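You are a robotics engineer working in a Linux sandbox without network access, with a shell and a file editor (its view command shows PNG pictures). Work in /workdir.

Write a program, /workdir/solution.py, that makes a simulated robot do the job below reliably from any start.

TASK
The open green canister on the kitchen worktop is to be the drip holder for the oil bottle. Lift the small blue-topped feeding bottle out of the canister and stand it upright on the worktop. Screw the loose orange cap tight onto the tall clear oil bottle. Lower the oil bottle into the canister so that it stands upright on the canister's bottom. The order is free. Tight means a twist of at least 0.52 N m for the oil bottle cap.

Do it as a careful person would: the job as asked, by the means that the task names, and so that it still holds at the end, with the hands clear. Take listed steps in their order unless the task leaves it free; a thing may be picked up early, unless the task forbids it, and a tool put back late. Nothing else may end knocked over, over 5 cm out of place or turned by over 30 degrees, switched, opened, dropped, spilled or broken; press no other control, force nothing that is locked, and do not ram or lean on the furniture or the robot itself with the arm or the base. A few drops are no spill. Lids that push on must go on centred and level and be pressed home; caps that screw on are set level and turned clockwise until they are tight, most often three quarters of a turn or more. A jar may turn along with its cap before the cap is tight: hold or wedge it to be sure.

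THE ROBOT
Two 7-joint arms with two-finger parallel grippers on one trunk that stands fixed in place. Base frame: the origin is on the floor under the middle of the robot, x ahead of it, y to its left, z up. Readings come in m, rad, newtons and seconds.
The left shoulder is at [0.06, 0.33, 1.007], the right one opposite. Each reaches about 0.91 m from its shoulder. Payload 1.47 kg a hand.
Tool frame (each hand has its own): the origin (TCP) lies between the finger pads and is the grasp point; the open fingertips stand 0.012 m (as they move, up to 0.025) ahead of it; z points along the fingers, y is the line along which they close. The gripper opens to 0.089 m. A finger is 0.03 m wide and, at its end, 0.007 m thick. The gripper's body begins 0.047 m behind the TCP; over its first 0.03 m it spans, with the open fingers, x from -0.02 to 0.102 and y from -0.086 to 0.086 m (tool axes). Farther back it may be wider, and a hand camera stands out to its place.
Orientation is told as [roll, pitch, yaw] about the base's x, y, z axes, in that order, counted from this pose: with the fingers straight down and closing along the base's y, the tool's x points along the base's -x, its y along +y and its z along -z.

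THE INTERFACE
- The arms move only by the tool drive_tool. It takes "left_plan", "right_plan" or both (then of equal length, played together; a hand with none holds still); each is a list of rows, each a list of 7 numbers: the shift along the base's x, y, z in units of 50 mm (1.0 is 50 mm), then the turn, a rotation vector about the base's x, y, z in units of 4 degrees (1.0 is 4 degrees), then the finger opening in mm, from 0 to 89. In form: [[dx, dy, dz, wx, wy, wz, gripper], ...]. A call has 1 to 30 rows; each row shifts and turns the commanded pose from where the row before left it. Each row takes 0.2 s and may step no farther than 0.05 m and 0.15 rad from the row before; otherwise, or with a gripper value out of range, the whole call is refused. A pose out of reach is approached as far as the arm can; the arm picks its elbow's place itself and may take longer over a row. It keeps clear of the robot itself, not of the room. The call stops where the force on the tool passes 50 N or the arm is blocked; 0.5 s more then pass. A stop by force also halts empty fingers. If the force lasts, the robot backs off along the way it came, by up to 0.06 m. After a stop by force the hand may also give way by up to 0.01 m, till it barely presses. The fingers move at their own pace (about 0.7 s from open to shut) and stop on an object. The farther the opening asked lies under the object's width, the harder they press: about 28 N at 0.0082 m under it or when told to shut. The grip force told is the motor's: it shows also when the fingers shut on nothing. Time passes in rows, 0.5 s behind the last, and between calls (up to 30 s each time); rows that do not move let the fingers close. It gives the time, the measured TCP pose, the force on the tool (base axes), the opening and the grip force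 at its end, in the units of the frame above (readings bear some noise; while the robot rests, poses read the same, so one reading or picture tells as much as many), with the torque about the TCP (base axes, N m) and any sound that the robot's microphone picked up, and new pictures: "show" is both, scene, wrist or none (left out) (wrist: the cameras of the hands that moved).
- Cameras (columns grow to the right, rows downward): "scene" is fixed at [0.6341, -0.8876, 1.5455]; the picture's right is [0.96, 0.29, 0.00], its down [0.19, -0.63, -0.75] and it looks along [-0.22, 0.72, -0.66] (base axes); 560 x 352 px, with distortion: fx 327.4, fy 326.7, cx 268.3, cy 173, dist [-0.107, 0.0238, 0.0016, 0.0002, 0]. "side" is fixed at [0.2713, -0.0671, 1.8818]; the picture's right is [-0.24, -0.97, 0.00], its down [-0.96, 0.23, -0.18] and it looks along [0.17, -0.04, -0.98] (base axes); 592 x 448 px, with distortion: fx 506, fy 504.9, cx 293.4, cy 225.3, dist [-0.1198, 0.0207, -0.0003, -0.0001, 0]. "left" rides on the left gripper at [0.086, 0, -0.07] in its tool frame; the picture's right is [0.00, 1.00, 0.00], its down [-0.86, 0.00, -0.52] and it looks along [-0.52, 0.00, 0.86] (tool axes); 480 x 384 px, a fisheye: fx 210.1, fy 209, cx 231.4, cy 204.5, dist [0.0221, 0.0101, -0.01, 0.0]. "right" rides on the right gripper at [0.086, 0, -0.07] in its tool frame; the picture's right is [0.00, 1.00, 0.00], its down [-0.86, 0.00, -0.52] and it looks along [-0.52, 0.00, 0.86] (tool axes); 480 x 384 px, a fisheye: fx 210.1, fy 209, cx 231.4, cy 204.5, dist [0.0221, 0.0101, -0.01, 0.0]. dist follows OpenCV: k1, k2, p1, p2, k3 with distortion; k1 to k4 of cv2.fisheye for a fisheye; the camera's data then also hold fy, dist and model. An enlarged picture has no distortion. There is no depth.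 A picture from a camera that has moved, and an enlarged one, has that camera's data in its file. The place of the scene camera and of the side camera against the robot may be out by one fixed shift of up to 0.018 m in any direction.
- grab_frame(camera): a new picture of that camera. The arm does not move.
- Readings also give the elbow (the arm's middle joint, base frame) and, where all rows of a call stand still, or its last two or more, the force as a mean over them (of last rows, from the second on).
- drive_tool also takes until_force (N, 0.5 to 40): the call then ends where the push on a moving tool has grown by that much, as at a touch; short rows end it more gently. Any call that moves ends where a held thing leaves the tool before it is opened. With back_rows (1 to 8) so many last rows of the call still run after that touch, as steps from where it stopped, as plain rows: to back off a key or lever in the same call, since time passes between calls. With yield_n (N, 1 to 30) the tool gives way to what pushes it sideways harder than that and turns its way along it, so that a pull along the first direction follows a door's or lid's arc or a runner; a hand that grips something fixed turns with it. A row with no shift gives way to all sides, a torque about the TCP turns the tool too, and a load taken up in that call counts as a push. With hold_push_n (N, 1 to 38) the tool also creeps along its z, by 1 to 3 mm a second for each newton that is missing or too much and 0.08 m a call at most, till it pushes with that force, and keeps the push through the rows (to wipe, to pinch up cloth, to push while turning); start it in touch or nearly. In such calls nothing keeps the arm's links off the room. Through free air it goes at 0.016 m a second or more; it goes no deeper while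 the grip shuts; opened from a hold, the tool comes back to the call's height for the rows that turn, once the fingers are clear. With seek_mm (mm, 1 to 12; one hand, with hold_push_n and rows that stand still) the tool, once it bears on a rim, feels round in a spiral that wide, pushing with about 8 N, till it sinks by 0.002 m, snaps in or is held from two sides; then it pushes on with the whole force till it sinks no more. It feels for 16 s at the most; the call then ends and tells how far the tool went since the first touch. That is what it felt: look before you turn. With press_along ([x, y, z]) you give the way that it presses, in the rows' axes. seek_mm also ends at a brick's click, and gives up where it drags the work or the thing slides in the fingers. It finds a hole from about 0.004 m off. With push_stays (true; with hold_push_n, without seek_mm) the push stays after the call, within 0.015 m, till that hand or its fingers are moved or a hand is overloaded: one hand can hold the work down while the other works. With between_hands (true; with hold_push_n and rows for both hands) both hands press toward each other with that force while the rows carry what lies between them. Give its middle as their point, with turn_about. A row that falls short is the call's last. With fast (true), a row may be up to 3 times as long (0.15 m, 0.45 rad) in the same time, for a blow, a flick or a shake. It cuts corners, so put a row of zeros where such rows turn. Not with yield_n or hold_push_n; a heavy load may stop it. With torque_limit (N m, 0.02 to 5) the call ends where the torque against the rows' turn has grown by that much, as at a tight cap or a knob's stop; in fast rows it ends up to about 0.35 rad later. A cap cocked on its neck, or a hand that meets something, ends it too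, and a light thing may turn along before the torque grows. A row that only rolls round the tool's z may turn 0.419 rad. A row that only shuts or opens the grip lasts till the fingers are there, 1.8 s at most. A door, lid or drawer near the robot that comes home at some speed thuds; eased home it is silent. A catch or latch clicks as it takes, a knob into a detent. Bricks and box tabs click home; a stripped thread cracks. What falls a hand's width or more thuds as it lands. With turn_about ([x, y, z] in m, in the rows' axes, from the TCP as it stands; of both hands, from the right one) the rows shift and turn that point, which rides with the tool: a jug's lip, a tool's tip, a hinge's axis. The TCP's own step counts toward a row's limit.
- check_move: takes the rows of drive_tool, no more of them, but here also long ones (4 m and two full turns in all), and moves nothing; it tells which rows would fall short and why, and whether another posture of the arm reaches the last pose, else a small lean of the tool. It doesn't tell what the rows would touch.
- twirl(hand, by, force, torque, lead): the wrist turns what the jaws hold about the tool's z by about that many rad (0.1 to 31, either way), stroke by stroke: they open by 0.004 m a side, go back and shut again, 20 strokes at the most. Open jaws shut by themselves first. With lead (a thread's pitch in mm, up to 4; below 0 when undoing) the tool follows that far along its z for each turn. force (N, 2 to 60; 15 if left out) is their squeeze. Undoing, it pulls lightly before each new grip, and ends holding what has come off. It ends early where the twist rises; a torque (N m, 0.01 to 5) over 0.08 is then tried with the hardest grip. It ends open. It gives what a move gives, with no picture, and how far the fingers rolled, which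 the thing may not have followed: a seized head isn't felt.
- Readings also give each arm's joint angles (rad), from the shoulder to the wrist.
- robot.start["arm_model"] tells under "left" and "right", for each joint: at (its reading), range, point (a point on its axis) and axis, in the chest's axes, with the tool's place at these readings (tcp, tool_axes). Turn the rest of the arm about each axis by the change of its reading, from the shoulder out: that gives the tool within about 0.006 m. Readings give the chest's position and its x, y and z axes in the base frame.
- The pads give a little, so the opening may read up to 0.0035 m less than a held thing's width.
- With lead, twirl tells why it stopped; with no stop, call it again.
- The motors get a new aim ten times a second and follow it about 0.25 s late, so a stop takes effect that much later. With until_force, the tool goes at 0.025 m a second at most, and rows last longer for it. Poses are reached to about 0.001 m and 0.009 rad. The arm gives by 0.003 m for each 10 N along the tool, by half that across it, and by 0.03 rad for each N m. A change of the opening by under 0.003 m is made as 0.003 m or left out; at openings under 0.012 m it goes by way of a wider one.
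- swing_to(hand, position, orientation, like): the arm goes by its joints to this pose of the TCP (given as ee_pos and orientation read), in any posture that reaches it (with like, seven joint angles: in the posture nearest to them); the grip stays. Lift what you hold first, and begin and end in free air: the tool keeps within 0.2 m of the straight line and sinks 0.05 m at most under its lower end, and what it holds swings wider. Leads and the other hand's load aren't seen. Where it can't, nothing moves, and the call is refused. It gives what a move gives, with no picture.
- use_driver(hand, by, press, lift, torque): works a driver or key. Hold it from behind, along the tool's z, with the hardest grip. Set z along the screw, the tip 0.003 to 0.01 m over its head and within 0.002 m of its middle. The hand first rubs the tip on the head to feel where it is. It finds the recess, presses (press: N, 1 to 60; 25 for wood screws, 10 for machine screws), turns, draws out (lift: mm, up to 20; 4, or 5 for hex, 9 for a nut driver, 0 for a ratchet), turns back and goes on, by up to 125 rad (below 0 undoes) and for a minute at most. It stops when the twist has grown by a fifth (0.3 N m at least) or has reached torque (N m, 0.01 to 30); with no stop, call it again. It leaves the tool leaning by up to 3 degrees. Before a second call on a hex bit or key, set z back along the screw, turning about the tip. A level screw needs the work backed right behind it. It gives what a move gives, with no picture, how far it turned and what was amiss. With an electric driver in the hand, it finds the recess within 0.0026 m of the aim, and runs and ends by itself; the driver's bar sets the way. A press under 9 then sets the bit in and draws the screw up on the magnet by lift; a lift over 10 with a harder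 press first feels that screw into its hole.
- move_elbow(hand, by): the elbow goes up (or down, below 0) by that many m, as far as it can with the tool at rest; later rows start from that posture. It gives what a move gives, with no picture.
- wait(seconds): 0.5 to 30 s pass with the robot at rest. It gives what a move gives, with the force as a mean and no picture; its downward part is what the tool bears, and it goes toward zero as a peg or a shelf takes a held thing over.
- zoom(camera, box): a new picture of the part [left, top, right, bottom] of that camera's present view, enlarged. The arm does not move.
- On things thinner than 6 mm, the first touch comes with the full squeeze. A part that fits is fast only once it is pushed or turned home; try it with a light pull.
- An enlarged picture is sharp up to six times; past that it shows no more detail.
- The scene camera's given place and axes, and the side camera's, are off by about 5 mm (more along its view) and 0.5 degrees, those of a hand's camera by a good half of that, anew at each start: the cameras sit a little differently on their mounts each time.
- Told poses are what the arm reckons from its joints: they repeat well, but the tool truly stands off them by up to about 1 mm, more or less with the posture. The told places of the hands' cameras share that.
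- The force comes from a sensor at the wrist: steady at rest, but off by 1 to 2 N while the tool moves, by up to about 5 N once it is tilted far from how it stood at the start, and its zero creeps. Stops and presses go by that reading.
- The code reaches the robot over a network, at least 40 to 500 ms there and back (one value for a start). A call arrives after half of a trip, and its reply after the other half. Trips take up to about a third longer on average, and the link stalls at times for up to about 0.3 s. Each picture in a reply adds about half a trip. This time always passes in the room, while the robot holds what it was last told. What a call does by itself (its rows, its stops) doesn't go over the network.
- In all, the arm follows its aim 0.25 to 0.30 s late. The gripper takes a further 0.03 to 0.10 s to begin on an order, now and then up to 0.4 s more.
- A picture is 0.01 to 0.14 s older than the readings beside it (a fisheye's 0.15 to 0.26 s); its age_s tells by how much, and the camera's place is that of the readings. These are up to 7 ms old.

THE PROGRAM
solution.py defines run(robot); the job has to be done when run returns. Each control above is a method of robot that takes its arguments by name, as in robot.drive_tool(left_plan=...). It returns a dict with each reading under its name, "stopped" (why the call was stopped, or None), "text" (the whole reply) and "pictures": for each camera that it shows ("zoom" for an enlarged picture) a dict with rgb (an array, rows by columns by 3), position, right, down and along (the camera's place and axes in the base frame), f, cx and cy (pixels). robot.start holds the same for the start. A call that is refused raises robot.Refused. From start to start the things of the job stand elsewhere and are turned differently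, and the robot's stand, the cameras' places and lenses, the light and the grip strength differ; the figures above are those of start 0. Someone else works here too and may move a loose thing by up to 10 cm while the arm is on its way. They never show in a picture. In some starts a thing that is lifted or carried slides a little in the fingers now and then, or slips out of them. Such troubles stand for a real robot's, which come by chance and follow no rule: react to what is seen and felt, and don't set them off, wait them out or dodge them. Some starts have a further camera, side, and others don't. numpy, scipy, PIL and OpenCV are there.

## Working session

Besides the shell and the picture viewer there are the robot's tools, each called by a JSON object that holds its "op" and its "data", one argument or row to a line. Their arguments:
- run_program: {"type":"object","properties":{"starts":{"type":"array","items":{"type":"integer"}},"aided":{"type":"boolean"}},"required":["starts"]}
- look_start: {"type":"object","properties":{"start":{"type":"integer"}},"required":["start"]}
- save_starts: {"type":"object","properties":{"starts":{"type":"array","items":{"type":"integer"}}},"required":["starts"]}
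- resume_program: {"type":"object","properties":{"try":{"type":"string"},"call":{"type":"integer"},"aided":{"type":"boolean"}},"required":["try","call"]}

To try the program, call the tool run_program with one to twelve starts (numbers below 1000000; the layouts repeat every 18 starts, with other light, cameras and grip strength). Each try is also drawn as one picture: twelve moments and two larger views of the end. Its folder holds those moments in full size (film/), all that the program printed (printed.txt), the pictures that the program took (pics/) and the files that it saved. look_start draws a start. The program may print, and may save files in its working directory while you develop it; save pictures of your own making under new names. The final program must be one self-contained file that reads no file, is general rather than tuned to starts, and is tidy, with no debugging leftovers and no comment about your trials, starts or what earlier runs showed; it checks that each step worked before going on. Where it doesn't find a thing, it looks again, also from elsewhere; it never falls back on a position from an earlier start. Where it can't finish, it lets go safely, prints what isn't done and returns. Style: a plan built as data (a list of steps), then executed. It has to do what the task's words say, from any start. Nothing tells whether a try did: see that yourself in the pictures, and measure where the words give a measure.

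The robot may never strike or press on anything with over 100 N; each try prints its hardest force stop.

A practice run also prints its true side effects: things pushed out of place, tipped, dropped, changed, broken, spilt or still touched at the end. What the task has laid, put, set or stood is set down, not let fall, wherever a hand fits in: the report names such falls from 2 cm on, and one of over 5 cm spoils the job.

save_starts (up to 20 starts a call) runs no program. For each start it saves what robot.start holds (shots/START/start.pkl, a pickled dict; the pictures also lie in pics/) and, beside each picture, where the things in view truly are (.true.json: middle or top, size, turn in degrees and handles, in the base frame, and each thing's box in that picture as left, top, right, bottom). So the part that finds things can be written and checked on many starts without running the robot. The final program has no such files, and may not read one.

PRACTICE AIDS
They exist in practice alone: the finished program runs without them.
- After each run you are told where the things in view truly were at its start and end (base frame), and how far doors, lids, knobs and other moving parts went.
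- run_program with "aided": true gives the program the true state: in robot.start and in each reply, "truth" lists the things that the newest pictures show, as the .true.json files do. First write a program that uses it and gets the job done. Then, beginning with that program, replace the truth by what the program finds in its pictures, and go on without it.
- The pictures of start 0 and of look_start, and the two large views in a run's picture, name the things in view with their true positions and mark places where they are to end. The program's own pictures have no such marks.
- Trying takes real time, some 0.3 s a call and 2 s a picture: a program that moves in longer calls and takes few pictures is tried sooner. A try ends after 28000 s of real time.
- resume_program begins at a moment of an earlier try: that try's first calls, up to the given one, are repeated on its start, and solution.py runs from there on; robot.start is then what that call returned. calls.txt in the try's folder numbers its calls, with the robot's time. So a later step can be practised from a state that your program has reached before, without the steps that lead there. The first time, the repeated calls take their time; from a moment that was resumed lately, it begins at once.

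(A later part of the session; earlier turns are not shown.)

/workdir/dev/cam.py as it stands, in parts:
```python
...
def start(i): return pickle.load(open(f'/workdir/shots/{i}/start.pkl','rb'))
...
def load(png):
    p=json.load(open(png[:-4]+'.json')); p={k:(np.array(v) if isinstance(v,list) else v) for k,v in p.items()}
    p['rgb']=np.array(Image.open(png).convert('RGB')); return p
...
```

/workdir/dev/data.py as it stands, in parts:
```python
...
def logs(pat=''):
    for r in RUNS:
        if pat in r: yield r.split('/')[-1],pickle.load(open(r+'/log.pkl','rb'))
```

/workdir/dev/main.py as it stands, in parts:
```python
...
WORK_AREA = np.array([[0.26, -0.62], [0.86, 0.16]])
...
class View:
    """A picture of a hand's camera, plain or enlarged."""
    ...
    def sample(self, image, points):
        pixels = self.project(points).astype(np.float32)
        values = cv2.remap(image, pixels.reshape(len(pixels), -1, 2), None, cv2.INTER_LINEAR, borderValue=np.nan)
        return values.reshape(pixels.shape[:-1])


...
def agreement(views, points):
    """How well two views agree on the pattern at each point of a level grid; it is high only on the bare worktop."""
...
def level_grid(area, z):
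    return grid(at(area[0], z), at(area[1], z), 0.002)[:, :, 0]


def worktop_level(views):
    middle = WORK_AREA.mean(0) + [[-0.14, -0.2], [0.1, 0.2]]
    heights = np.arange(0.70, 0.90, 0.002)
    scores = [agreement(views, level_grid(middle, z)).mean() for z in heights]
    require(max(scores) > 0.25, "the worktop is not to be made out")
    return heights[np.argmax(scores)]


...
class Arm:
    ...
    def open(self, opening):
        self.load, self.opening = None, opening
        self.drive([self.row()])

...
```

View /workdir/start0/pics/000_scene.png

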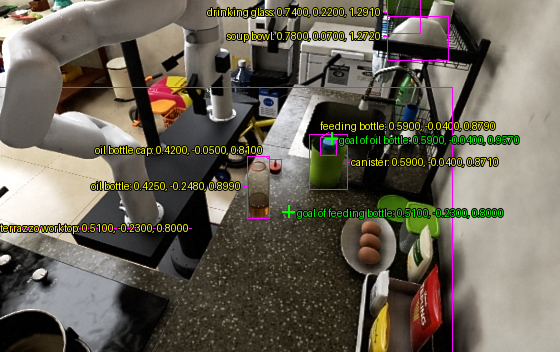

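```bash
cd /workdir; ls runs/010_start0 runs/010_start0/pics | head -40; cat dev/kin.py; cat dev/mont.py; grep -v "      fit" runs/010_start0/out.txt | sed 's/ qL.*//' | cut -c1-150 | sed -n 1,110p
```

```text
runs/010_start0:
calls.txt
film
film.png
out.txt
pics
printed.txt
solution.py

runs/010_start0/pics:
000_left.json
000_left.png
000_right.json
000_right.png
000_scene.json
000_scene.png
000_side.json
000_side.png
006_right.json
006_right.png
009_right.json
009_right.png
010_zoom.json
010_zoom.png
011_zoom.json
011_zoom.png
012_zoom.json
012_zoom.png
013_zoom.json
013_zoom.png
017_right.json
017_right.png
018_zoom.json
018_zoom.png
023_right.json
023_right.png
024_zoom.json
024_zoom.png
037_right.json
037_right.png
import numpy as np
from scipy.spatial.transform import Rotation as Rot
from scipy.optimize import least_squares
from cam import start
DOWN=np.diag([-1.,1,-1])
def rv(v): return Rot.from_rotvec(v).as_matrix()
class Arm:
    def __init__(s,st,hand):
        m=st['arm_model'][hand]; s.at=np.array(m['at']); s.ax=np.array(m['axis']); s.ax/=np.linalg.norm(s.ax,axis=1,keepdims=True)
        c=np.array(st['chest position']); s.pt=np.array(m['point'])+c; s.tcp=np.array(m['tcp'])+c; s.R=np.array(m['tool_axes']).T; s.rng=np.array(m['range'])
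    def fk(s,q):
        R=np.eye(3);t=np.zeros(3);P=[];A=[]
        for i in range(7):
            P.append(R@s.pt[i]+t);A.append(R@s.ax[i])
            Ri=rv(s.ax[i]*(q[i]-s.at[i])); t=R@(s.pt[i]-Ri@s.pt[i])+t; R=R@Ri
        return R@s.tcp+t,R@s.R,np.array(P),np.array(A)
    def ik(s,p,R,q0,it=100):
        q=np.array(q0,float)
        for _ in range(it):
            x,Q,P,A=s.fk(q)
            e=np.r_[p-x,0.3*Rot.from_matrix(R@Q.T).as_rotvec()]
            if np.linalg.norm(e)<1e-4: break
            J=np.r_[np.cross(A,x-P).T,0.3*A.T]
            d=J.T@np.linalg.solve(J@J.T+1e-4*np.eye(6),e)
            d*=min(1,0.3/np.abs(d).max())
            q=np.clip(q+d,s.rng[:,0]+.03,s.rng[:,1]-.03)
        return q,np.linalg.norm(e)
def tool(az,tilt,cam_out=True):
    h=np.array([np.cos(az),np.sin(az),0]);u=np.array([0,0,1.])
    z=np.sin(tilt)*h-np.cos(tilt)*u; x=np.cos(tilt)*h+np.sin(tilt)*u
    if not cam_out:x=-x
    return np.stack([x,np.cross(z,x),z],1)
import sys
from PIL import Image, ImageDraw
def mont(files,out,cols=3,cell=(480,480)):
    rows=(len(files)+cols-1)//cols
    M=Image.new('RGB',(cell[0]*cols,cell[1]*rows))
    for k,f in enumerate(files):
        im=Image.open(f).convert('RGB') if isinstance(f,str) else Image.fromarray(f)
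        s=min(cell[0]/im.width,cell[1]/im.height); im=im.resize((int(im.width*s),int(im.height*s)),Image.LANCZOS)
        if isinstance(f,str): ImageDraw.Draw(im).text((2,2),'/'.join(f.split('/')[-3::2]),fill=(255,255,0))
        M.paste(im,((k%cols)*cell[0],(k//cols)*cell[1]))
    M.save(out)
if __name__=='__main__':
    w,h=map(int,sys.argv[2].split('x')); mont(sys.argv[3:],'/tmp/m.png',int(sys.argv[1]),(w,h))
STEP unfold the arms
  END level None {'open oil bottle': None, 'cap': None, 'feeding bottle': None, 'canister': None}
STEP find the things
  t7.2 l n2  [359.9, 220.0, 1170.2] att [-50.1, 29.7] F [0.6, 1.0, -0.5] Mz -0.08 w 88.7 j7 -0.86  
  t8.6 r n2  [400.0, -339.9, 1169.3] att [-0.1, 30.1] F [0.2, 0.2, -0.2] Mz -0.01 w 88.7 j7 -0.54  
  t11.3 r n6  [449.5, -159.5, 1170.1] att [0.4, 29.7] F [0.3, 0.3, 0.1] Mz -0.02 w 88.7 j7 -0.17  
    FIND r open oil bottle [424.2, -251.0, 802.0] rel [-204.6, 93.2, 306.6]
    FIND r cap [419.5, -52.4, 802.0] rel [-208.0, -105.4, 305.8]
    FIND r feeding bottle [590.6, -41.1, 802.0] rel [-59.3, -115.5, 390.6]
    FIND r canister [590.4, -43.5, 802.0] rel [-59.5, -113.1, 390.4]
  END level 0.802 {'open oil bottle': [424.2, -251.0, 802.0], 'cap': [419.5, -52.4, 802.0], 'feeding bottle': [590.6, -41.1, 802.0], 'canister': [590.
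STEP take hold of the oil bottle
  t19.0 r n14  [415.7, -361.5, 1122.5] att [85.3, 54.9] F [0.0, 0.1, -0.6] Mz -0.03 w 88.7 j7 -2.08  
  t21.3 r n7  [416.2, -361.1, 1026.8] att [85.3, 90.1] F [-0.1, 0.2, -0.8] Mz -0.05 w 88.7 j7 -2.53  
    FIND r open oil bottle [426.7, -252.6, 802.0] rel [-225.0, 1.6, 108.6]
  t23.5 r n2  [417.4, -361.8, 1027.1] att [85.3, 90.0] F [-0.1, 0.0, -0.6] Mz -0.04 w 88.7 j7 -2.53  
  t25.4 r n5  [418.8, -362.7, 876.6] att [85.8, 90.0] F [-0.4, 0.0, -0.9] Mz -0.09 w 88.7 j7 -2.85  
  t26.8 r n3  [420.6, -316.9, 877.1] att [85.5, 90.0] F [0.0, 0.0, -0.8] Mz -0.03 w 88.7 j7 -2.85  
    FIND r open oil bottle [426.8, -247.2, 802.5] rel [-74.6, 0.5, 69.9]
  t29.0 r n2  [421.8, -312.5, 876.9] att [85.4, 90.0] F [0.1, 0.3, -0.7] Mz -0.02 w 88.7 j7 -2.85  
  t32.4 r n7 {'until_force': 4} [426.9, -246.8, 877.1] att [85.5, 89.9] F [-0.1, 0.0, -0.9] Mz -0.05 w 88.7 j7 -2.84  
  t34.4 r n1  [426.7, -246.8, 877.3] att [85.5, 89.9] F [-0.2, -0.1, -0.8] Mz -0.05 w 56.7 j7 -2.84  
  END level 0.802 {'open oil bottle': [426.8, -247.2, 802.0], 'cap': [419.5, -52.4, 802.0], 'feeding bottle': [590.6, -41.1, 802.0], 'canister': [590.
STEP bring it to the left hand
  t36.1 r n4  [426.8, -246.7, 889.0] att [85.5, 89.9] F [0.0, 0.2, -2.3] Mz -0.03 w 56.7 j7 -2.81  
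  t38.4 r n7  [428.3, -163.8, 889.0] att [85.0, 90.1] F [0.1, -0.1, -2.4] Mz -0.01 w 56.7 j7 -2.83  
  t40.9 r n17 {'until_force': 3} [428.3, -164.0, 877.4] att [85.1, 90.1] F [-0.1, -0.1, -0.4] Mz -0.03 w 56.7 j7 -2.86 STOP stopped in row 9 (right ha
  t42.1 r n1  [428.3, -164.0, 877.3] att [85.0, 90.1] F [-0.1, 0.0, -0.8] Mz -0.05 w 66.0 j7 -2.86  
  t43.5 r n2  [428.3, -164.0, 877.4] att [85.1, 90.1] F [-0.2, 0.0, -0.8] Mz -0.06 w 66.0 j7 -2.86  
  t45.3 r n1  [428.1, -164.2, 877.4] att [85.1, 90.0] F [-0.6, 0.0, -0.9] Mz -0.02 w 56.7 j7 -2.86  
    FIND r open oil bottle [428.9, -163.6, 803.0] rel [-74.4, 0.7, 0.7]
    SHIFT right [0.0, -0.7, 0.0]
  END level 0.802 {'open oil bottle': [428.0, -164.0, 802.0], 'cap': [419.5, -52.4, 802.0], 'feeding bottle': [590.6, -41.1, 802.0], 'canister': [590.
STEP pick up the cap
    FIND l cap [418.1, -52.4, 802.0] rel [31.9, 131.8, 441.3]
  t49.9 l n9  [419.6, -52.7, 1071.5] att [-76.5, 0.0] F [-0.4, 0.2, -0.5] Mz 0.00 w 60.1 j7 -0.43  
    FIND l cap [418.2, -53.6, 802.0] rel [0.5, 0.8, 269.5]
  t53.7 l n10  [419.5, -52.5, 1071.6] att [103.2, -0.1] F [0.5, -0.3, 0.1] Mz 0.00 w 60.1 j7 2.67  
    FIND l cap [422.1, -48.8, 802.0] rel [3.5, 3.4, 269.6]
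  t56.7 l n6  [420.3, -50.9, 1071.8] att [73.6, -0.1] F [0.3, -0.3, -0.1] Mz 0.00 w 60.1 j7 2.15  
  t58.7 l n6  [419.2, -51.7, 886.9] att [73.2, 0.3] F [0.0, -0.4, -0.1] Mz -0.01 w 60.1 j7 2.21  
    FIND l cap [422.7, -49.5, 802.0] rel [2.7, 2.6, 84.9]
  t60.9 l n2  [420.9, -50.7, 846.8] att [73.2, -0.1] F [0.3, -0.3, -0.3] Mz 0.00 w 60.1 j7 2.23  
  t62.1 l n2  [420.0, -51.2, 842.5] att [73.7, -0.1] F [0.7, -0.2, -0.4] Mz 0.00 w 60.1 j7 2.24  
  t66.3 l n25 {'until_force': 4} [420.3, -51.7, 821.2] att [73.7, -0.1] F [0.3, 0.0, 0.3] Mz 0.00 w 60.1 j7 2.26 STOP stopped in row 17 (left hand): t
  t67.6 l n2  [420.3, -50.5, 826.9] att [73.2, 0.3] F [0.2, 0.1, -0.8] Mz -0.01 w 60.1 j7 2.25  
  t68.8 l n1  [420.3, -50.8, 827.1] att [73.2, 0.3] F [0.0, 0.1, -0.5] Mz -0.01 w 41.5 j7 2.25  
    FIND l cap [422.2, -52.1, 797.7] rel [-0.9, 2.2, 29.4]
    SHIFT left [0.3, -2.2, -2.0]
  END level 0.7997000000000001 {'open oil bottle': [428.0, -164.0, 799.7], 'cap': [420.2, -51.2, 799.7], 'feeding bottle': [590.6, -41.1, 799.7], 'can
STEP set the cap on the neck
  t73.2 l n13  [419.7, -51.6, 1069.3] att [73.2, 0.3] F [0.4, 0.1, -0.4] Mz 0.00 w 41.5 j7 2.15  
  t83.1 l n41  [428.0, -162.9, 1068.5] att [-83.3, -0.1] F [0.3, -0.2, -0.1] Mz 0.01 w 41.5 j7 -0.32  
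    FIND l open oil bottle [427.5, -165.4, 799.7] rel [2.9, 0.0, 268.8]
  t86.9 l n10  [428.2, -162.4, 1068.8] att [96.4, -0.4] F [0.2, -0.5, -0.6] Mz 0.00 w 41.5 j7 2.69  
    FIND l open oil bottle [427.9, -164.1, 799.7] rel [0.2, -1.0, 269.1]
    FIND l cap [428.4, -163.5, 1041.6] rel [-0.9, 0.0, 27.2]
  t90.1 l n3  [427.4, -164.5, 1040.6] att [96.9, 0.1] F [0.5, 0.0, -0.8] Mz 0.00 w 41.5 j7 2.70  
  t91.4 l n2  [427.9, -162.9, 1033.7] att [96.4, 0.1] F [0.4, -0.3, -0.5] Mz 0.00 w 41.5 j7 2.69  
  t95.1 l n16 {'until_force': 4} [427.6, -163.4, 1011.5] att [96.4, 0.1] F [-0.2, -0.4, 0.5] Mz 0.00 w 41.5 j7 2.69 STOP stopped in row 15 (left hand)
    FIND l cap [427.9, -164.4, 984.1] rel [-1.1, 0.2, 27.4]
  END level 0.7997000000000001 {'open oil bottle': [427.7, -164.7, 799.7], 'cap': [420.2, -51.2, 799.7], 'feeding bottle': [590.6, -41.1, 799.7], 'can
STEP screw the cap down
  t101.5 l n28 {'hold_push_n': 5, 'torque_limit': 0.2} [427.9, -163.8, 1008.6] att [-154.8, 0.0] F [0.0, 0.1, 0.6] Mz -0.48 w 41.5 j7 -1.50 STOP stopp
    FIND l cap [426.2, -165.0, 982.8] rel [2.0, -0.3, 25.8]
  END level 0.7997000000000001 {'open oil bottle': [427.7, -164.7, 799.7], 'cap': [420.2, -51.2, 799.7], 'feeding bottle': [590.6, -41.1, 799.7], 'can
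STEP tighten the cap
  t103.7 l n1  [428.0, -163.8, 1008.5] att [-153.8, -0.0] F [-0.2, -0.7, 0.1] Mz 0.00 w 59.5 j7 -1.48  
  t105.8 l n6  [428.6, -163.5, 1008.8] att [-67.8, -0.1] F [-0.4, -0.1, -0.5] Mz -0.01 w 59.5 j7 -0.07  
  t107.7 l n1  [428.1, -163.7, 1008.9] att [-67.9, -0.1] F [-0.6, -1.0, 0.2] Mz 0.01 w 41.2 j7 -0.07  
  t109.0 l n2  [427.8, -163.9, 1008.8] att [-69.5, -0.1] F [-0.7, -0.6, -0.5] Mz 0.43 w 41.2 j7 -0.10  
  t110.2 l n2  [428.3, -163.8, 1008.7] att [-71.6, -0.1] F [-1.0, -0.5, -0.3] Mz 0.51 w 41.2 j7 -0.14  
  t111.5 l n2  [427.8, -164.0, 1008.8] att [-73.7, 0.0] F [-0.3, -1.8, -0.1] Mz 0.56 w 41.2 j7 -0.17  
  t112.8 l n2  [427.9, -163.9, 1008.7] att [-75.8, -0.1] F [0.0, -0.2, -0.5] Mz 0.66 w 41.2 j7 -0.21  
  t114.0 l n2  [428.0, -163.9, 1008.7] att [-77.9, 0.0] F [-0.8, -0.6, -0.4] Mz 0.73 w 41.2 j7 -0.24  
  t115.5 l n1  [427.9, -163.9, 1008.7] att [-79.4, -0.1] F [0.3, -0.1, -0.2] Mz 0.00 w 59.5 j7 -0.26  
  END level 0.7997000000000001 {'capped oil bottle': [427.7, -164.7, 799.7], 'feeding bottle': [590.6, -41.1, 799.7], 'canister': [590.4, -43.5, 799.7
STEP let go of the oil bottle
  t116.9 l n3  [427.5, -163.6, 1048.7] att [-79.4, -0.1] F [-0.2, -0.4, 0.3] Mz -0.01 w 59.5 j7 -0.28  
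  t118.4 l n3  [428.4, -163.7, 1109.8] att [-79.4, -0.0] F [-0.1, -0.2, -0.6] Mz 0.00 w 59.5 j7 -0.32  
  t121.5 l n11  [360.2, 220.4, 1169.8] att [-49.8, 30.0] F [0.3, 0.3, -0.6] Mz -0.04 w 59.5 j7 -0.87  
  t122.9 r n1  [427.8, -164.4, 877.1] att [84.6, 90.5] F [-0.6, 0.3, -0.9] Mz -0.11 w 88.7 j7 -2.86  
  t124.3 r n3  [421.7, -233.7, 877.3] att [84.6, 90.5] F [-0.2, 0.2, -0.8] Mz -0.06 w 88.7 j7 -2.86  
  t125.8 r n3  [421.5, -233.8, 917.1] att [84.6, 90.5] F [-0.5, 0.1, -1.0] Mz -0.11 w 88.7 j7 -2.77  
  t127.8 r n6  [416.8, -283.8, 1109.7] att [84.7, 90.5] F [-0.2, 0.2, -1.2] Mz -0.07 w 88.7 j7 -2.28  
  END level 0.7997000000000001 {'capped oil bottle': [427.7, -164.7, 799.7], 'feeding bottle': [590.6, -41.1, 799.7], 'canister': [590.4, -43.5, 799.7
STEP find the things again
  t129.1 l n2  [360.2, 220.3, 1169.7] att [-49.9, 29.9] F [0.3, 0.6, -0.7] Mz -0.05 w 59.5 j7 -0.87  
  t133.4 r n17  [400.9, -340.3, 1169.8] att [0.1, 30.1] F [-0.9, -0.7, -0.3] Mz 0.06 w 88.7 j7 -0.63  
  t135.8 r n6  [449.9, -158.9, 1169.8] att [0.1, 30.0] F [-0.5, -0.4, -0.2] Mz 0.03 w 88.7 j7 -0.26  
    FIND r capped oil bottle [427.3, -165.2, 799.7] rel [-204.4, 6.9, 309.3]
    FIND r feeding bottle [591.1, -39.4, 799.7] rel [-62.3, -118.5, 391.5]
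    FIND r canister [590.9, -42.0, 799.7] rel [-62.5, -115.9, 391.4]
  END level 0.7997000000000001 {'capped oil bottle': [427.3, -165.2, 799.7], 'feeding bottle': [591.1, -39.4, 799.7], 'canister': [590.9, -42.0, 799.7
STEP take hold of the feeding bottle
  t141.9 r n10  [576.4, -65.9, 1090.6] att [59.9, 28.0] F [-0.6, -0.3, -0.5] Mz -0.04 w 58.9 j7 -1.13  
    FIND r feeding bottle [590.2, -41.5, 799.7] rel [-111.9, 0.7, 270.0]
  t144.5 r n4  [589.5, -41.3, 988.7] att [59.9, 28.0] F [-0.5, -0.1, -0.8] Mz -0.05 w 58.9 j7 -1.25  
    FIND r feeding bottle [589.4, -42.4, 799.7] rel [-89.7, 1.2, 166.4]
  t146.7 r n2  [589.7, -42.4, 994.1] att [60.3, 27.6] F [-0.3, -0.6, -0.7] Mz -0.02 w 58.9 j7 -1.25  
  t150.1 r n13 {'until_force': 5} [590.0, -43.2, 934.2] att [59.8, 28.0] F [-0.4, -0.1, -0.8] Mz -0.04 w 58.9 j7 -1.35  
  t152.1 r n1  [589.9, -43.2, 934.4] att [59.7, 28.0] F [-0.5, -0.1, -0.8] Mz -0.04 w 49.3 j7 -1.35  
    FIND r feeding bottle [590.9, -41.2, 805.8] rel [-58.3, 0.1, 114.7]
    SHIFT right [-2.9, -0.6, 0.8]
  END level 0.7997000000000001 {'capped oil bottle': [427.3, -165.2, 799.7], 'feeding bottle': [589.4, -42.4, 799.7], 'canister': [590.9, -42.0, 799.7
STEP stand it on the worktop
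  t156.4 r n13  [589.5, -42.8, 1101.0] att [59.8, 28.3] F [-0.7, -0.1, -0.8] Mz -0.07 w 49.3 j7 -1.09  
    FIND r feeding bottle [589.7, -42.3, 970.9] rel [-61.2, -0.4, 114.8]
  t160.2 r n10  [468.1, 92.1, 1101.2] att [59.9, 28.0] F [-0.1, -0.3, -1.2] Mz -0.01 w 49.3 j7 -0.81  
    FIND r feeding bottle [468.5, 92.4, 971.3] rel [-60.4, 0.7, 114.9]
```

```bash
cd /workdir; grep -n "grab_frame" runs/010_start0/calls.txt | head -20; ls runs/010_start0/pics | grep -v json | tr '\n' ' '; echo; ls runs/010_start11/pics | grep -v json | tr '\n' ' '; cat runs/010_start0/pics/006_right.json; sed -n 1,30p dev/data.py; python3 - <<'E'
import pickle
s=pickle.load(open('/workdir/shots/0/start.pkl','rb'))
print(s['arm_model']['right']['range'])
E
```

```text
5:5 8.9 s grab_frame
7:7 11.5 s grab_frame
14:14 21.6 s grab_frame
19:19 27.1 s grab_frame
30:30 45.5 s grab_frame
32:32 46.5 s grab_frame
35:35 50.2 s grab_frame
38:38 54.0 s grab_frame
42:42 59.0 s grab_frame
49:49 69.1 s grab_frame
54:54 83.4 s grab_frame
57:57 87.2 s grab_frame
59:59 88.1 s grab_frame
64:64 95.4 s grab_frame
67:67 101.8 s grab_frame
87:87 133.7 s grab_frame
89:89 136.2 s grab_frame
94:94 142.2 s grab_frame
97:97 144.8 s grab_frame
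102:102 152.4 s grab_frame
000_left.png 000_right.png 000_scene.png 000_side.png 006_right.png 009_right.png 010_zoom.png 011_zoom.png 012_zoom.png 013_zoom.png 017_right.png 018_zoom.png 023_right.png 024_zoom.png 037_right.png 038_zoom.png 039_left.png 040_zoom.png 043_left.png 044_zoom.png 046_left.png 047_zoom.png 051_left.png 052_zoom.png 060_left.png 061_zoom.png 067_left.png 068_zoom.png 071_left.png 072_zoom.png 073_left.png 074_zoom.png 079_left.png 080_zoom.png 083_left.png 084_zoom.png 107_right.png 109_right.png 111_zoom.png 112_zoom.png 113_zoom.png 115_right.png 116_zoom.png 119_right.png 120_zoom.png 125_right.png 126_zoom.png 128_right.png 129_zoom.png 132_right.png 133_zoom.png 138_right.png 139_zoom.png 142_right.png 143_zoom.png 149_right.png 150_zoom.png 152_right.png 153_zoom.png 158_right.png 159_zoom.png 163_right.png 164_zoom.png 165_left.png 166_zoom.png 168_left.png 169_zoom.png 170_right.png 171_zoom.png 176_right.png 177_zoom.png 181_right.png 182_zoom.png 188_right.png 190_right.png 191_zoom.png 192_zoom.png 193_zoom.png 194_zoom.png 
000_left.png 000_right.png 000_scene.png 000_side.png 006_right.png 008_right.png 009_zoom.png 011_zoom.png 012_zoom.png 013_zoom.png 017_right.png 018_zoom.png 023_right.png 024_zoom.png 037_right.png 038_zoom.png 039_left.png 040_zoom.png 042_left.png 043_zoom.png 046_left.png 047_zoom.png 050_left.png 051_zoom.png 059_left.png 060_zoom.png 068_left.png 069_zoom.png 072_left.png 073_zoom.png 076_left.png 077_zoom.png 079_left.png 081_zoom.png 083_left.png 084_zoom.png {"position": [0.4393, -0.3397, 1.2727], "right": [-0.0017, -1.0, 0.0006], "down": [-0.9998, 0.0017, 0.0172], "along": [-0.0172, -0.0006, -0.9998], "f": 210.1, "cx": 231.4, "cy": 204.5, "fy": 209.0, "dist": [0.0221, 0.0101, -0.01, 0.0], "model": "fisheye",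 "age_s": 0.188}import pickle,glob,numpy as np
RUNS=sorted(glob.glob('/workdir/runs/00[789]_start*'))
def logs(pat=''):
    for r in RUNS:
        if pat in r: yield r.split('/')[-1],pickle.load(open(r+'/log.pkl','rb'))
[[-3.05433, 3.05433], [-2.02458, 2.05949], [-3.05433, 3.05433], [-0.05236, 3.15905], [-3.05433, 3.05433], [-1.65806, 3.10669], [-3.05433, 3.05433]]
```

```bash
cd /workdir/dev; cat > off.py <<'E'
import json,sys,numpy as np,cv2
from PIL import Image
import main as M
def view(run,name):
    p=json.load(open(f'/workdir/runs/{run}/pics/{name}.json')); p['rgb']=np.array(Image.open(f'/workdir/runs/{run}/pics/{name}.png').convert('RGB'))
    return M.View(p,np.zeros(3))
def panel(views,z=.8):
    pts=M.level_grid(M.WORK_AREA,z)
    ag=M.agreement(views,pts)
    tops=[np.nan_to_num(np.stack([v.sample(v.rgb[...,k].copy(),pts) for k in range(3)],-1)).astype(np.uint8) for v in views]
    a=np.clip(ag*255,0,255).astype(np.uint8); A=np.stack([a,a,np.where(ag>.4,a,0)],-1)
    return np.concatenate([t[::-1,::-1] for t in tops+[A]],1)
if __name__=='__main__':
    rows=[panel([view(r,a),view(r,b)]) for r,a,b in [('010_start0','006_right','009_right'),('010_start0','107_right','109_right'),('010_start11','006_right','008_right')]]
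    Image.fromarray(np.concatenate(rows,0)).save('/tmp/m.png')
E
python3 off.py
```

```text
(no output)
```

View /tmp/m.png

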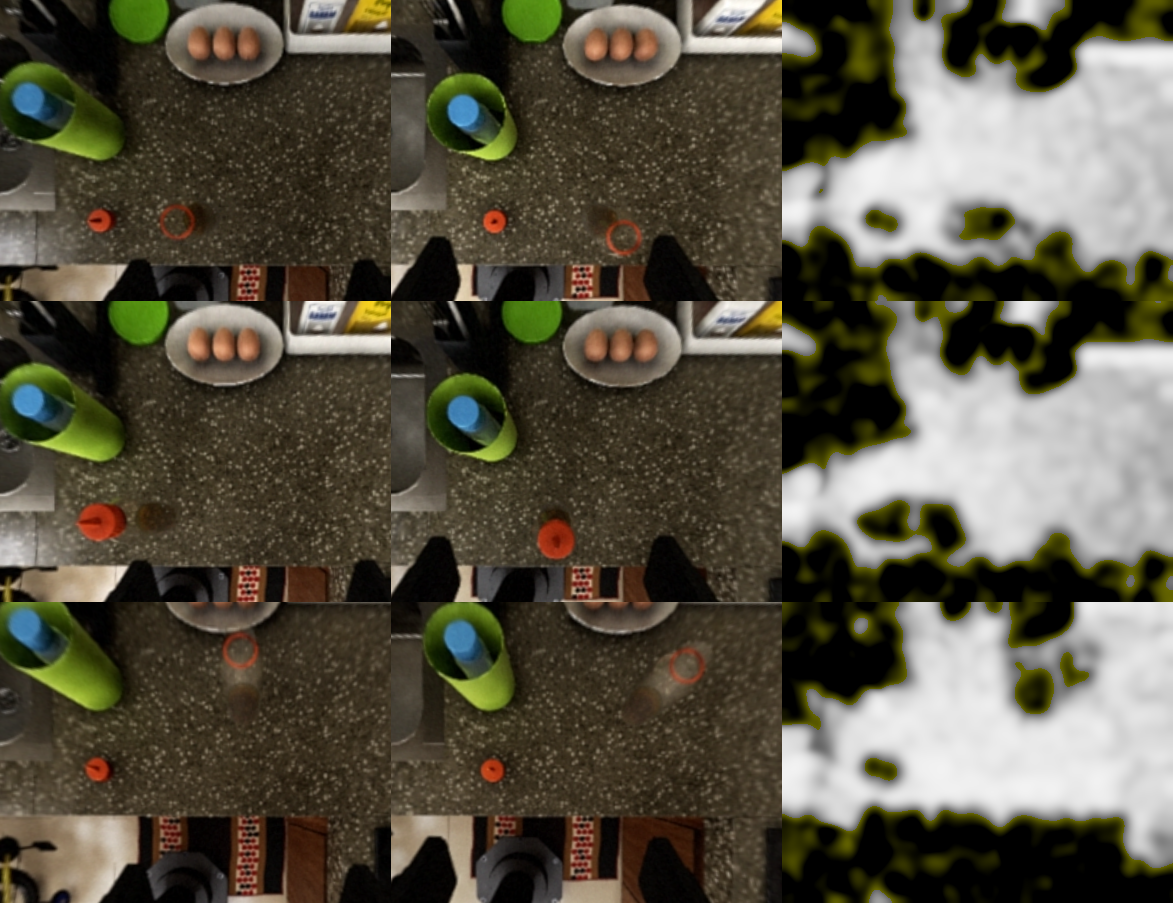

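```bash
cd /workdir/dev; cat > t4.py <<'E'
import numpy as np,cv2
from PIL import Image
import main as M, off
def agreement(views, points):
    def blur(image, sigma):
        return cv2.GaussianBlur(image, (0, 0), sigma)
    shades = [np.nan_to_num(view.sample(np.log(view.rgb.sum(-1) + 30), points)) for view in views]
    scores = []
    for a, b in zip(*(np.gradient(blur(shade, 1)) for shade in shades)):
        energy = np.sqrt(blur(a * a, 5) * blur(b * b, 5))
        scores.append(blur(a * b, 5) / (energy + 0.3 * np.median(energy)))
    return np.min(scores, 0)
M.agreement=agreement
rows=[off.panel([off.view(r,a),off.view(r,b)]) for r,a,b in [('010_start0','006_right','009_right'),('010_start0','107_right','109_right'),('010_start11','006_right','008_right')]]
Image.fromarray(np.concatenate(rows,0)).save('/tmp/m.png')
from data import logs
for n,l in logs('009_start1'):
    print(n,type(l),len(l)); 
    for e in l[:8]: print({k:(type(v).__name__) for k,v in e.items()} if isinstance(e,dict) else [type(x) for x in e])
    break
E
python3 t4.py
```

```text
009_start1 <class 'list'> 85
{'kind': 'str', 'cam': 'str', 'name': 'NoneType', 'pic': 'dict', 'truth': 'dict', 'pose': 'tuple'}
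{'kind': 'str', 'cam': 'str', 'name': 'NoneType', 'pic': 'dict', 'truth': 'dict', 'pose': 'tuple'}
{'kind': 'str', 'cam': 'str', 'name': 'NoneType', 'pic': 'dict', 'truth': 'dict', 'pose': 'tuple'}
{'kind': 'str', 'cam': 'str', 'name': 'str', 'pic': 'dict', 'truth': 'dict', 'pose': 'tuple'}
{'kind': 'str', 'cam': 'str', 'name': 'str', 'pic': 'dict', 'truth': 'dict', 'pose': 'tuple'}
{'kind': 'str', 'cam': 'str', 'name': 'str', 'pic': 'dict', 'truth': 'dict', 'pose': 'tuple'}
{'kind': 'str', 'cam': 'str', 'name': 'str', 'pic': 'dict', 'truth': 'dict', 'pose': 'tuple'}
{'kind': 'str', 'cam': 'str', 'name': 'str', 'pic': 'dict', 'truth': 'dict', 'pose': 'tuple'}
```

View /tmp/m.png

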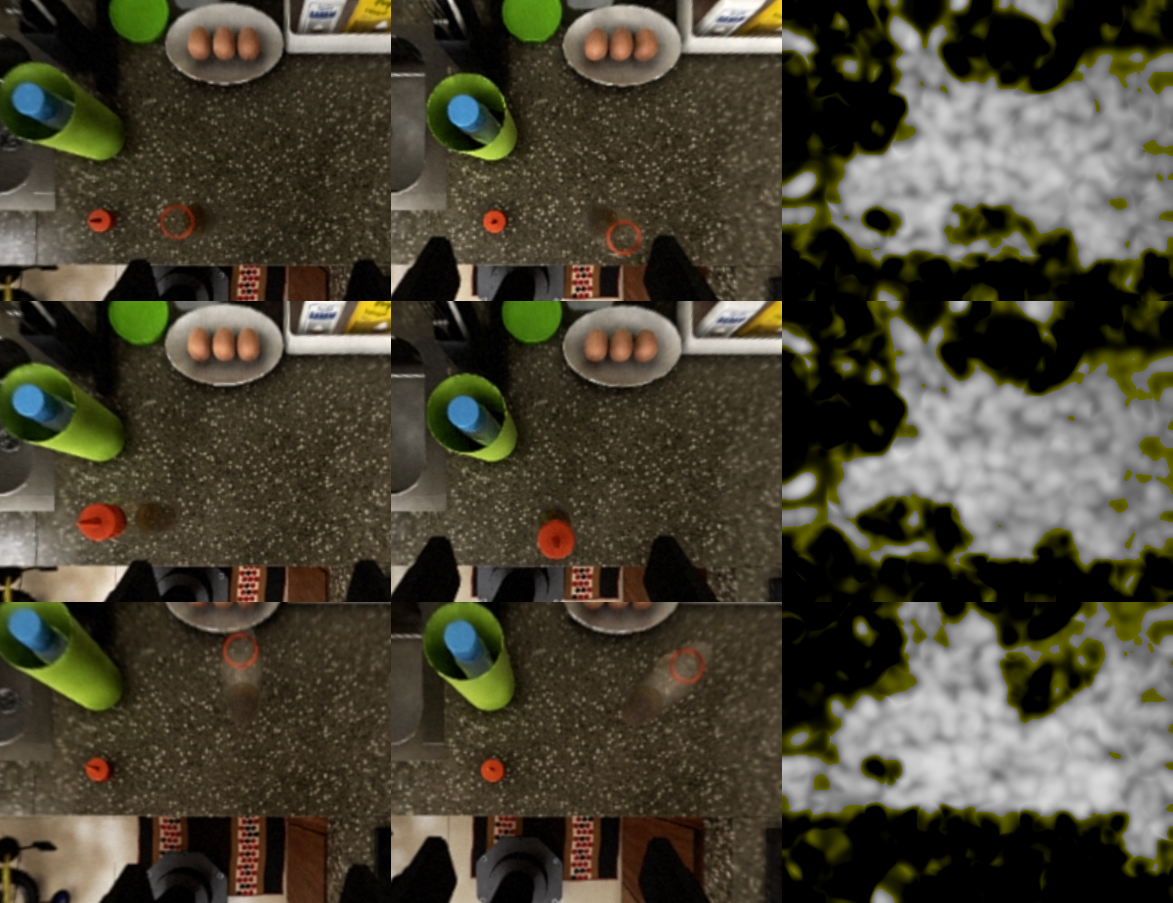

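```bash
cd /workdir/dev; cat > t5.py <<'E'
import numpy as np,cv2,pickle,os,time
from PIL import Image
import main as M
from data import logs
if not os.path.exists('/tmp/lk.pkl'):
    out={}
    for n,l in logs():
        r=[e for e in l if e['cam']=='right' and e['name'] is None][:3]
        out[n]=[(e['pic'],e['truth']) for e in r]
    pickle.dump(out,open('/tmp/lk.pkl','wb'))
out=pickle.load(open('/tmp/lk.pkl','rb'))
for n,r in list(out.items())[:2]+list(out.items())[-1:]: print(n,[np.round(p['position'],2).tolist() for p,_ in r],[np.round(p['along'],2).tolist() for p,_ in r])
E
python3 t5.py
```

```text
007_start0 [[0.48, -0.32, 1.26], [0.48, -0.16, 1.26]] [[-0.19, 0.0, -0.98], [-0.19, -0.0, -0.98]]
008_start1 [[0.48, -0.32, 1.26], [0.48, -0.16, 1.26]] [[-0.19, -0.0, -0.98], [-0.19, -0.0, -0.98]]
009_start9 [[0.48, -0.32, 1.26], [0.48, -0.16, 1.26]] [[-0.2, 0.0, -0.98], [-0.19, 0.0, -0.98]]
```

```bash
cd /workdir/dev; cat > t6.py <<'E'
import numpy as np,cv2,pickle,os,time
from PIL import Image
import main as M
def agreement(views, points):
    def blur(image, sigma):
        return cv2.GaussianBlur(image, (0, 0), sigma)
    shades = [np.nan_to_num(view.sample(np.log(view.rgb.sum(-1) + 30), points)) for view in views]
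    scores = []
    for a, b in zip(*(np.gradient(blur(shade, 1)) for shade in shades)):
        energy = np.sqrt(blur(a * a, 6) * blur(b * b, 6))
        scores.append(blur(a * b, 6) / (energy + 0.3 * np.median(energy) + 1e-9))
    return np.min(scores, 0)
M.agreement=agreement
out=pickle.load(open('/tmp/lk.pkl','rb'))
tiles=[]
for n,r in out.items():
    v=[M.View(p,np.zeros(3)) for p,_ in r[:2]]
    t=time.time(); z=M.worktop_level(v); t=time.time()-t
    mid = M.WORK_AREA.mean(0) + [[-0.14, -0.2], [0.1, 0.2]]
    a=agreement(v,M.level_grid(M.WORK_AREA,z))
    print(n,'%.3f %.2f %.1fs'%(z,agreement(v,M.level_grid(mid,z)).mean(),t),end=' | ')
    g=np.clip(a*255,0,255).astype(np.uint8)
    tiles.append(cv2.resize(np.stack([g,g,np.where(a>.3,255,0).astype(np.uint8)],-1)[::-1,::-1],None,fx=.62,fy=.62,interpolation=cv2.INTER_AREA))
tiles=tiles[:20]
Image.fromarray(np.concatenate([np.concatenate(tiles[i:i+5],1) for i in range(0,20,5)],0)).save('/tmp/m.png')
E
python3 t6.py
```

```text
007_start0 0.802 0.62 0.7s | 008_start1 0.790 0.64 0.7s | 008_start2 0.794 0.61 0.7s | 008_start3 0.798 0.65 0.7s | 008_start4 0.800 0.55 0.7s | 008_start5 0.796 0.65 0.7s | 008_start6 0.798 0.59 0.7s | 008_start7 0.800 0.68 0.7s | 008_start8 0.790 0.62 0.7s | 009_start1 0.790 0.64 0.7s | 009_start10 0.796 0.66 0.7s | 009_start11 0.800 0.60 0.7s | 009_start12 0.796 0.55 0.7s | 009_start13 0.798 0.64 0.7s | 009_start14 0.800 0.63 0.7s | 009_start15 0.800 0.63 0.7s | 009_start16 0.798 0.63 0.7s | 009_start5 0.794 0.55 0.7s | 009_start7 0.798 0.67 0.7s | 009_start8 0.790 0.62 0.7s | 009_start9 0.802 0.58 0.7s | 
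```

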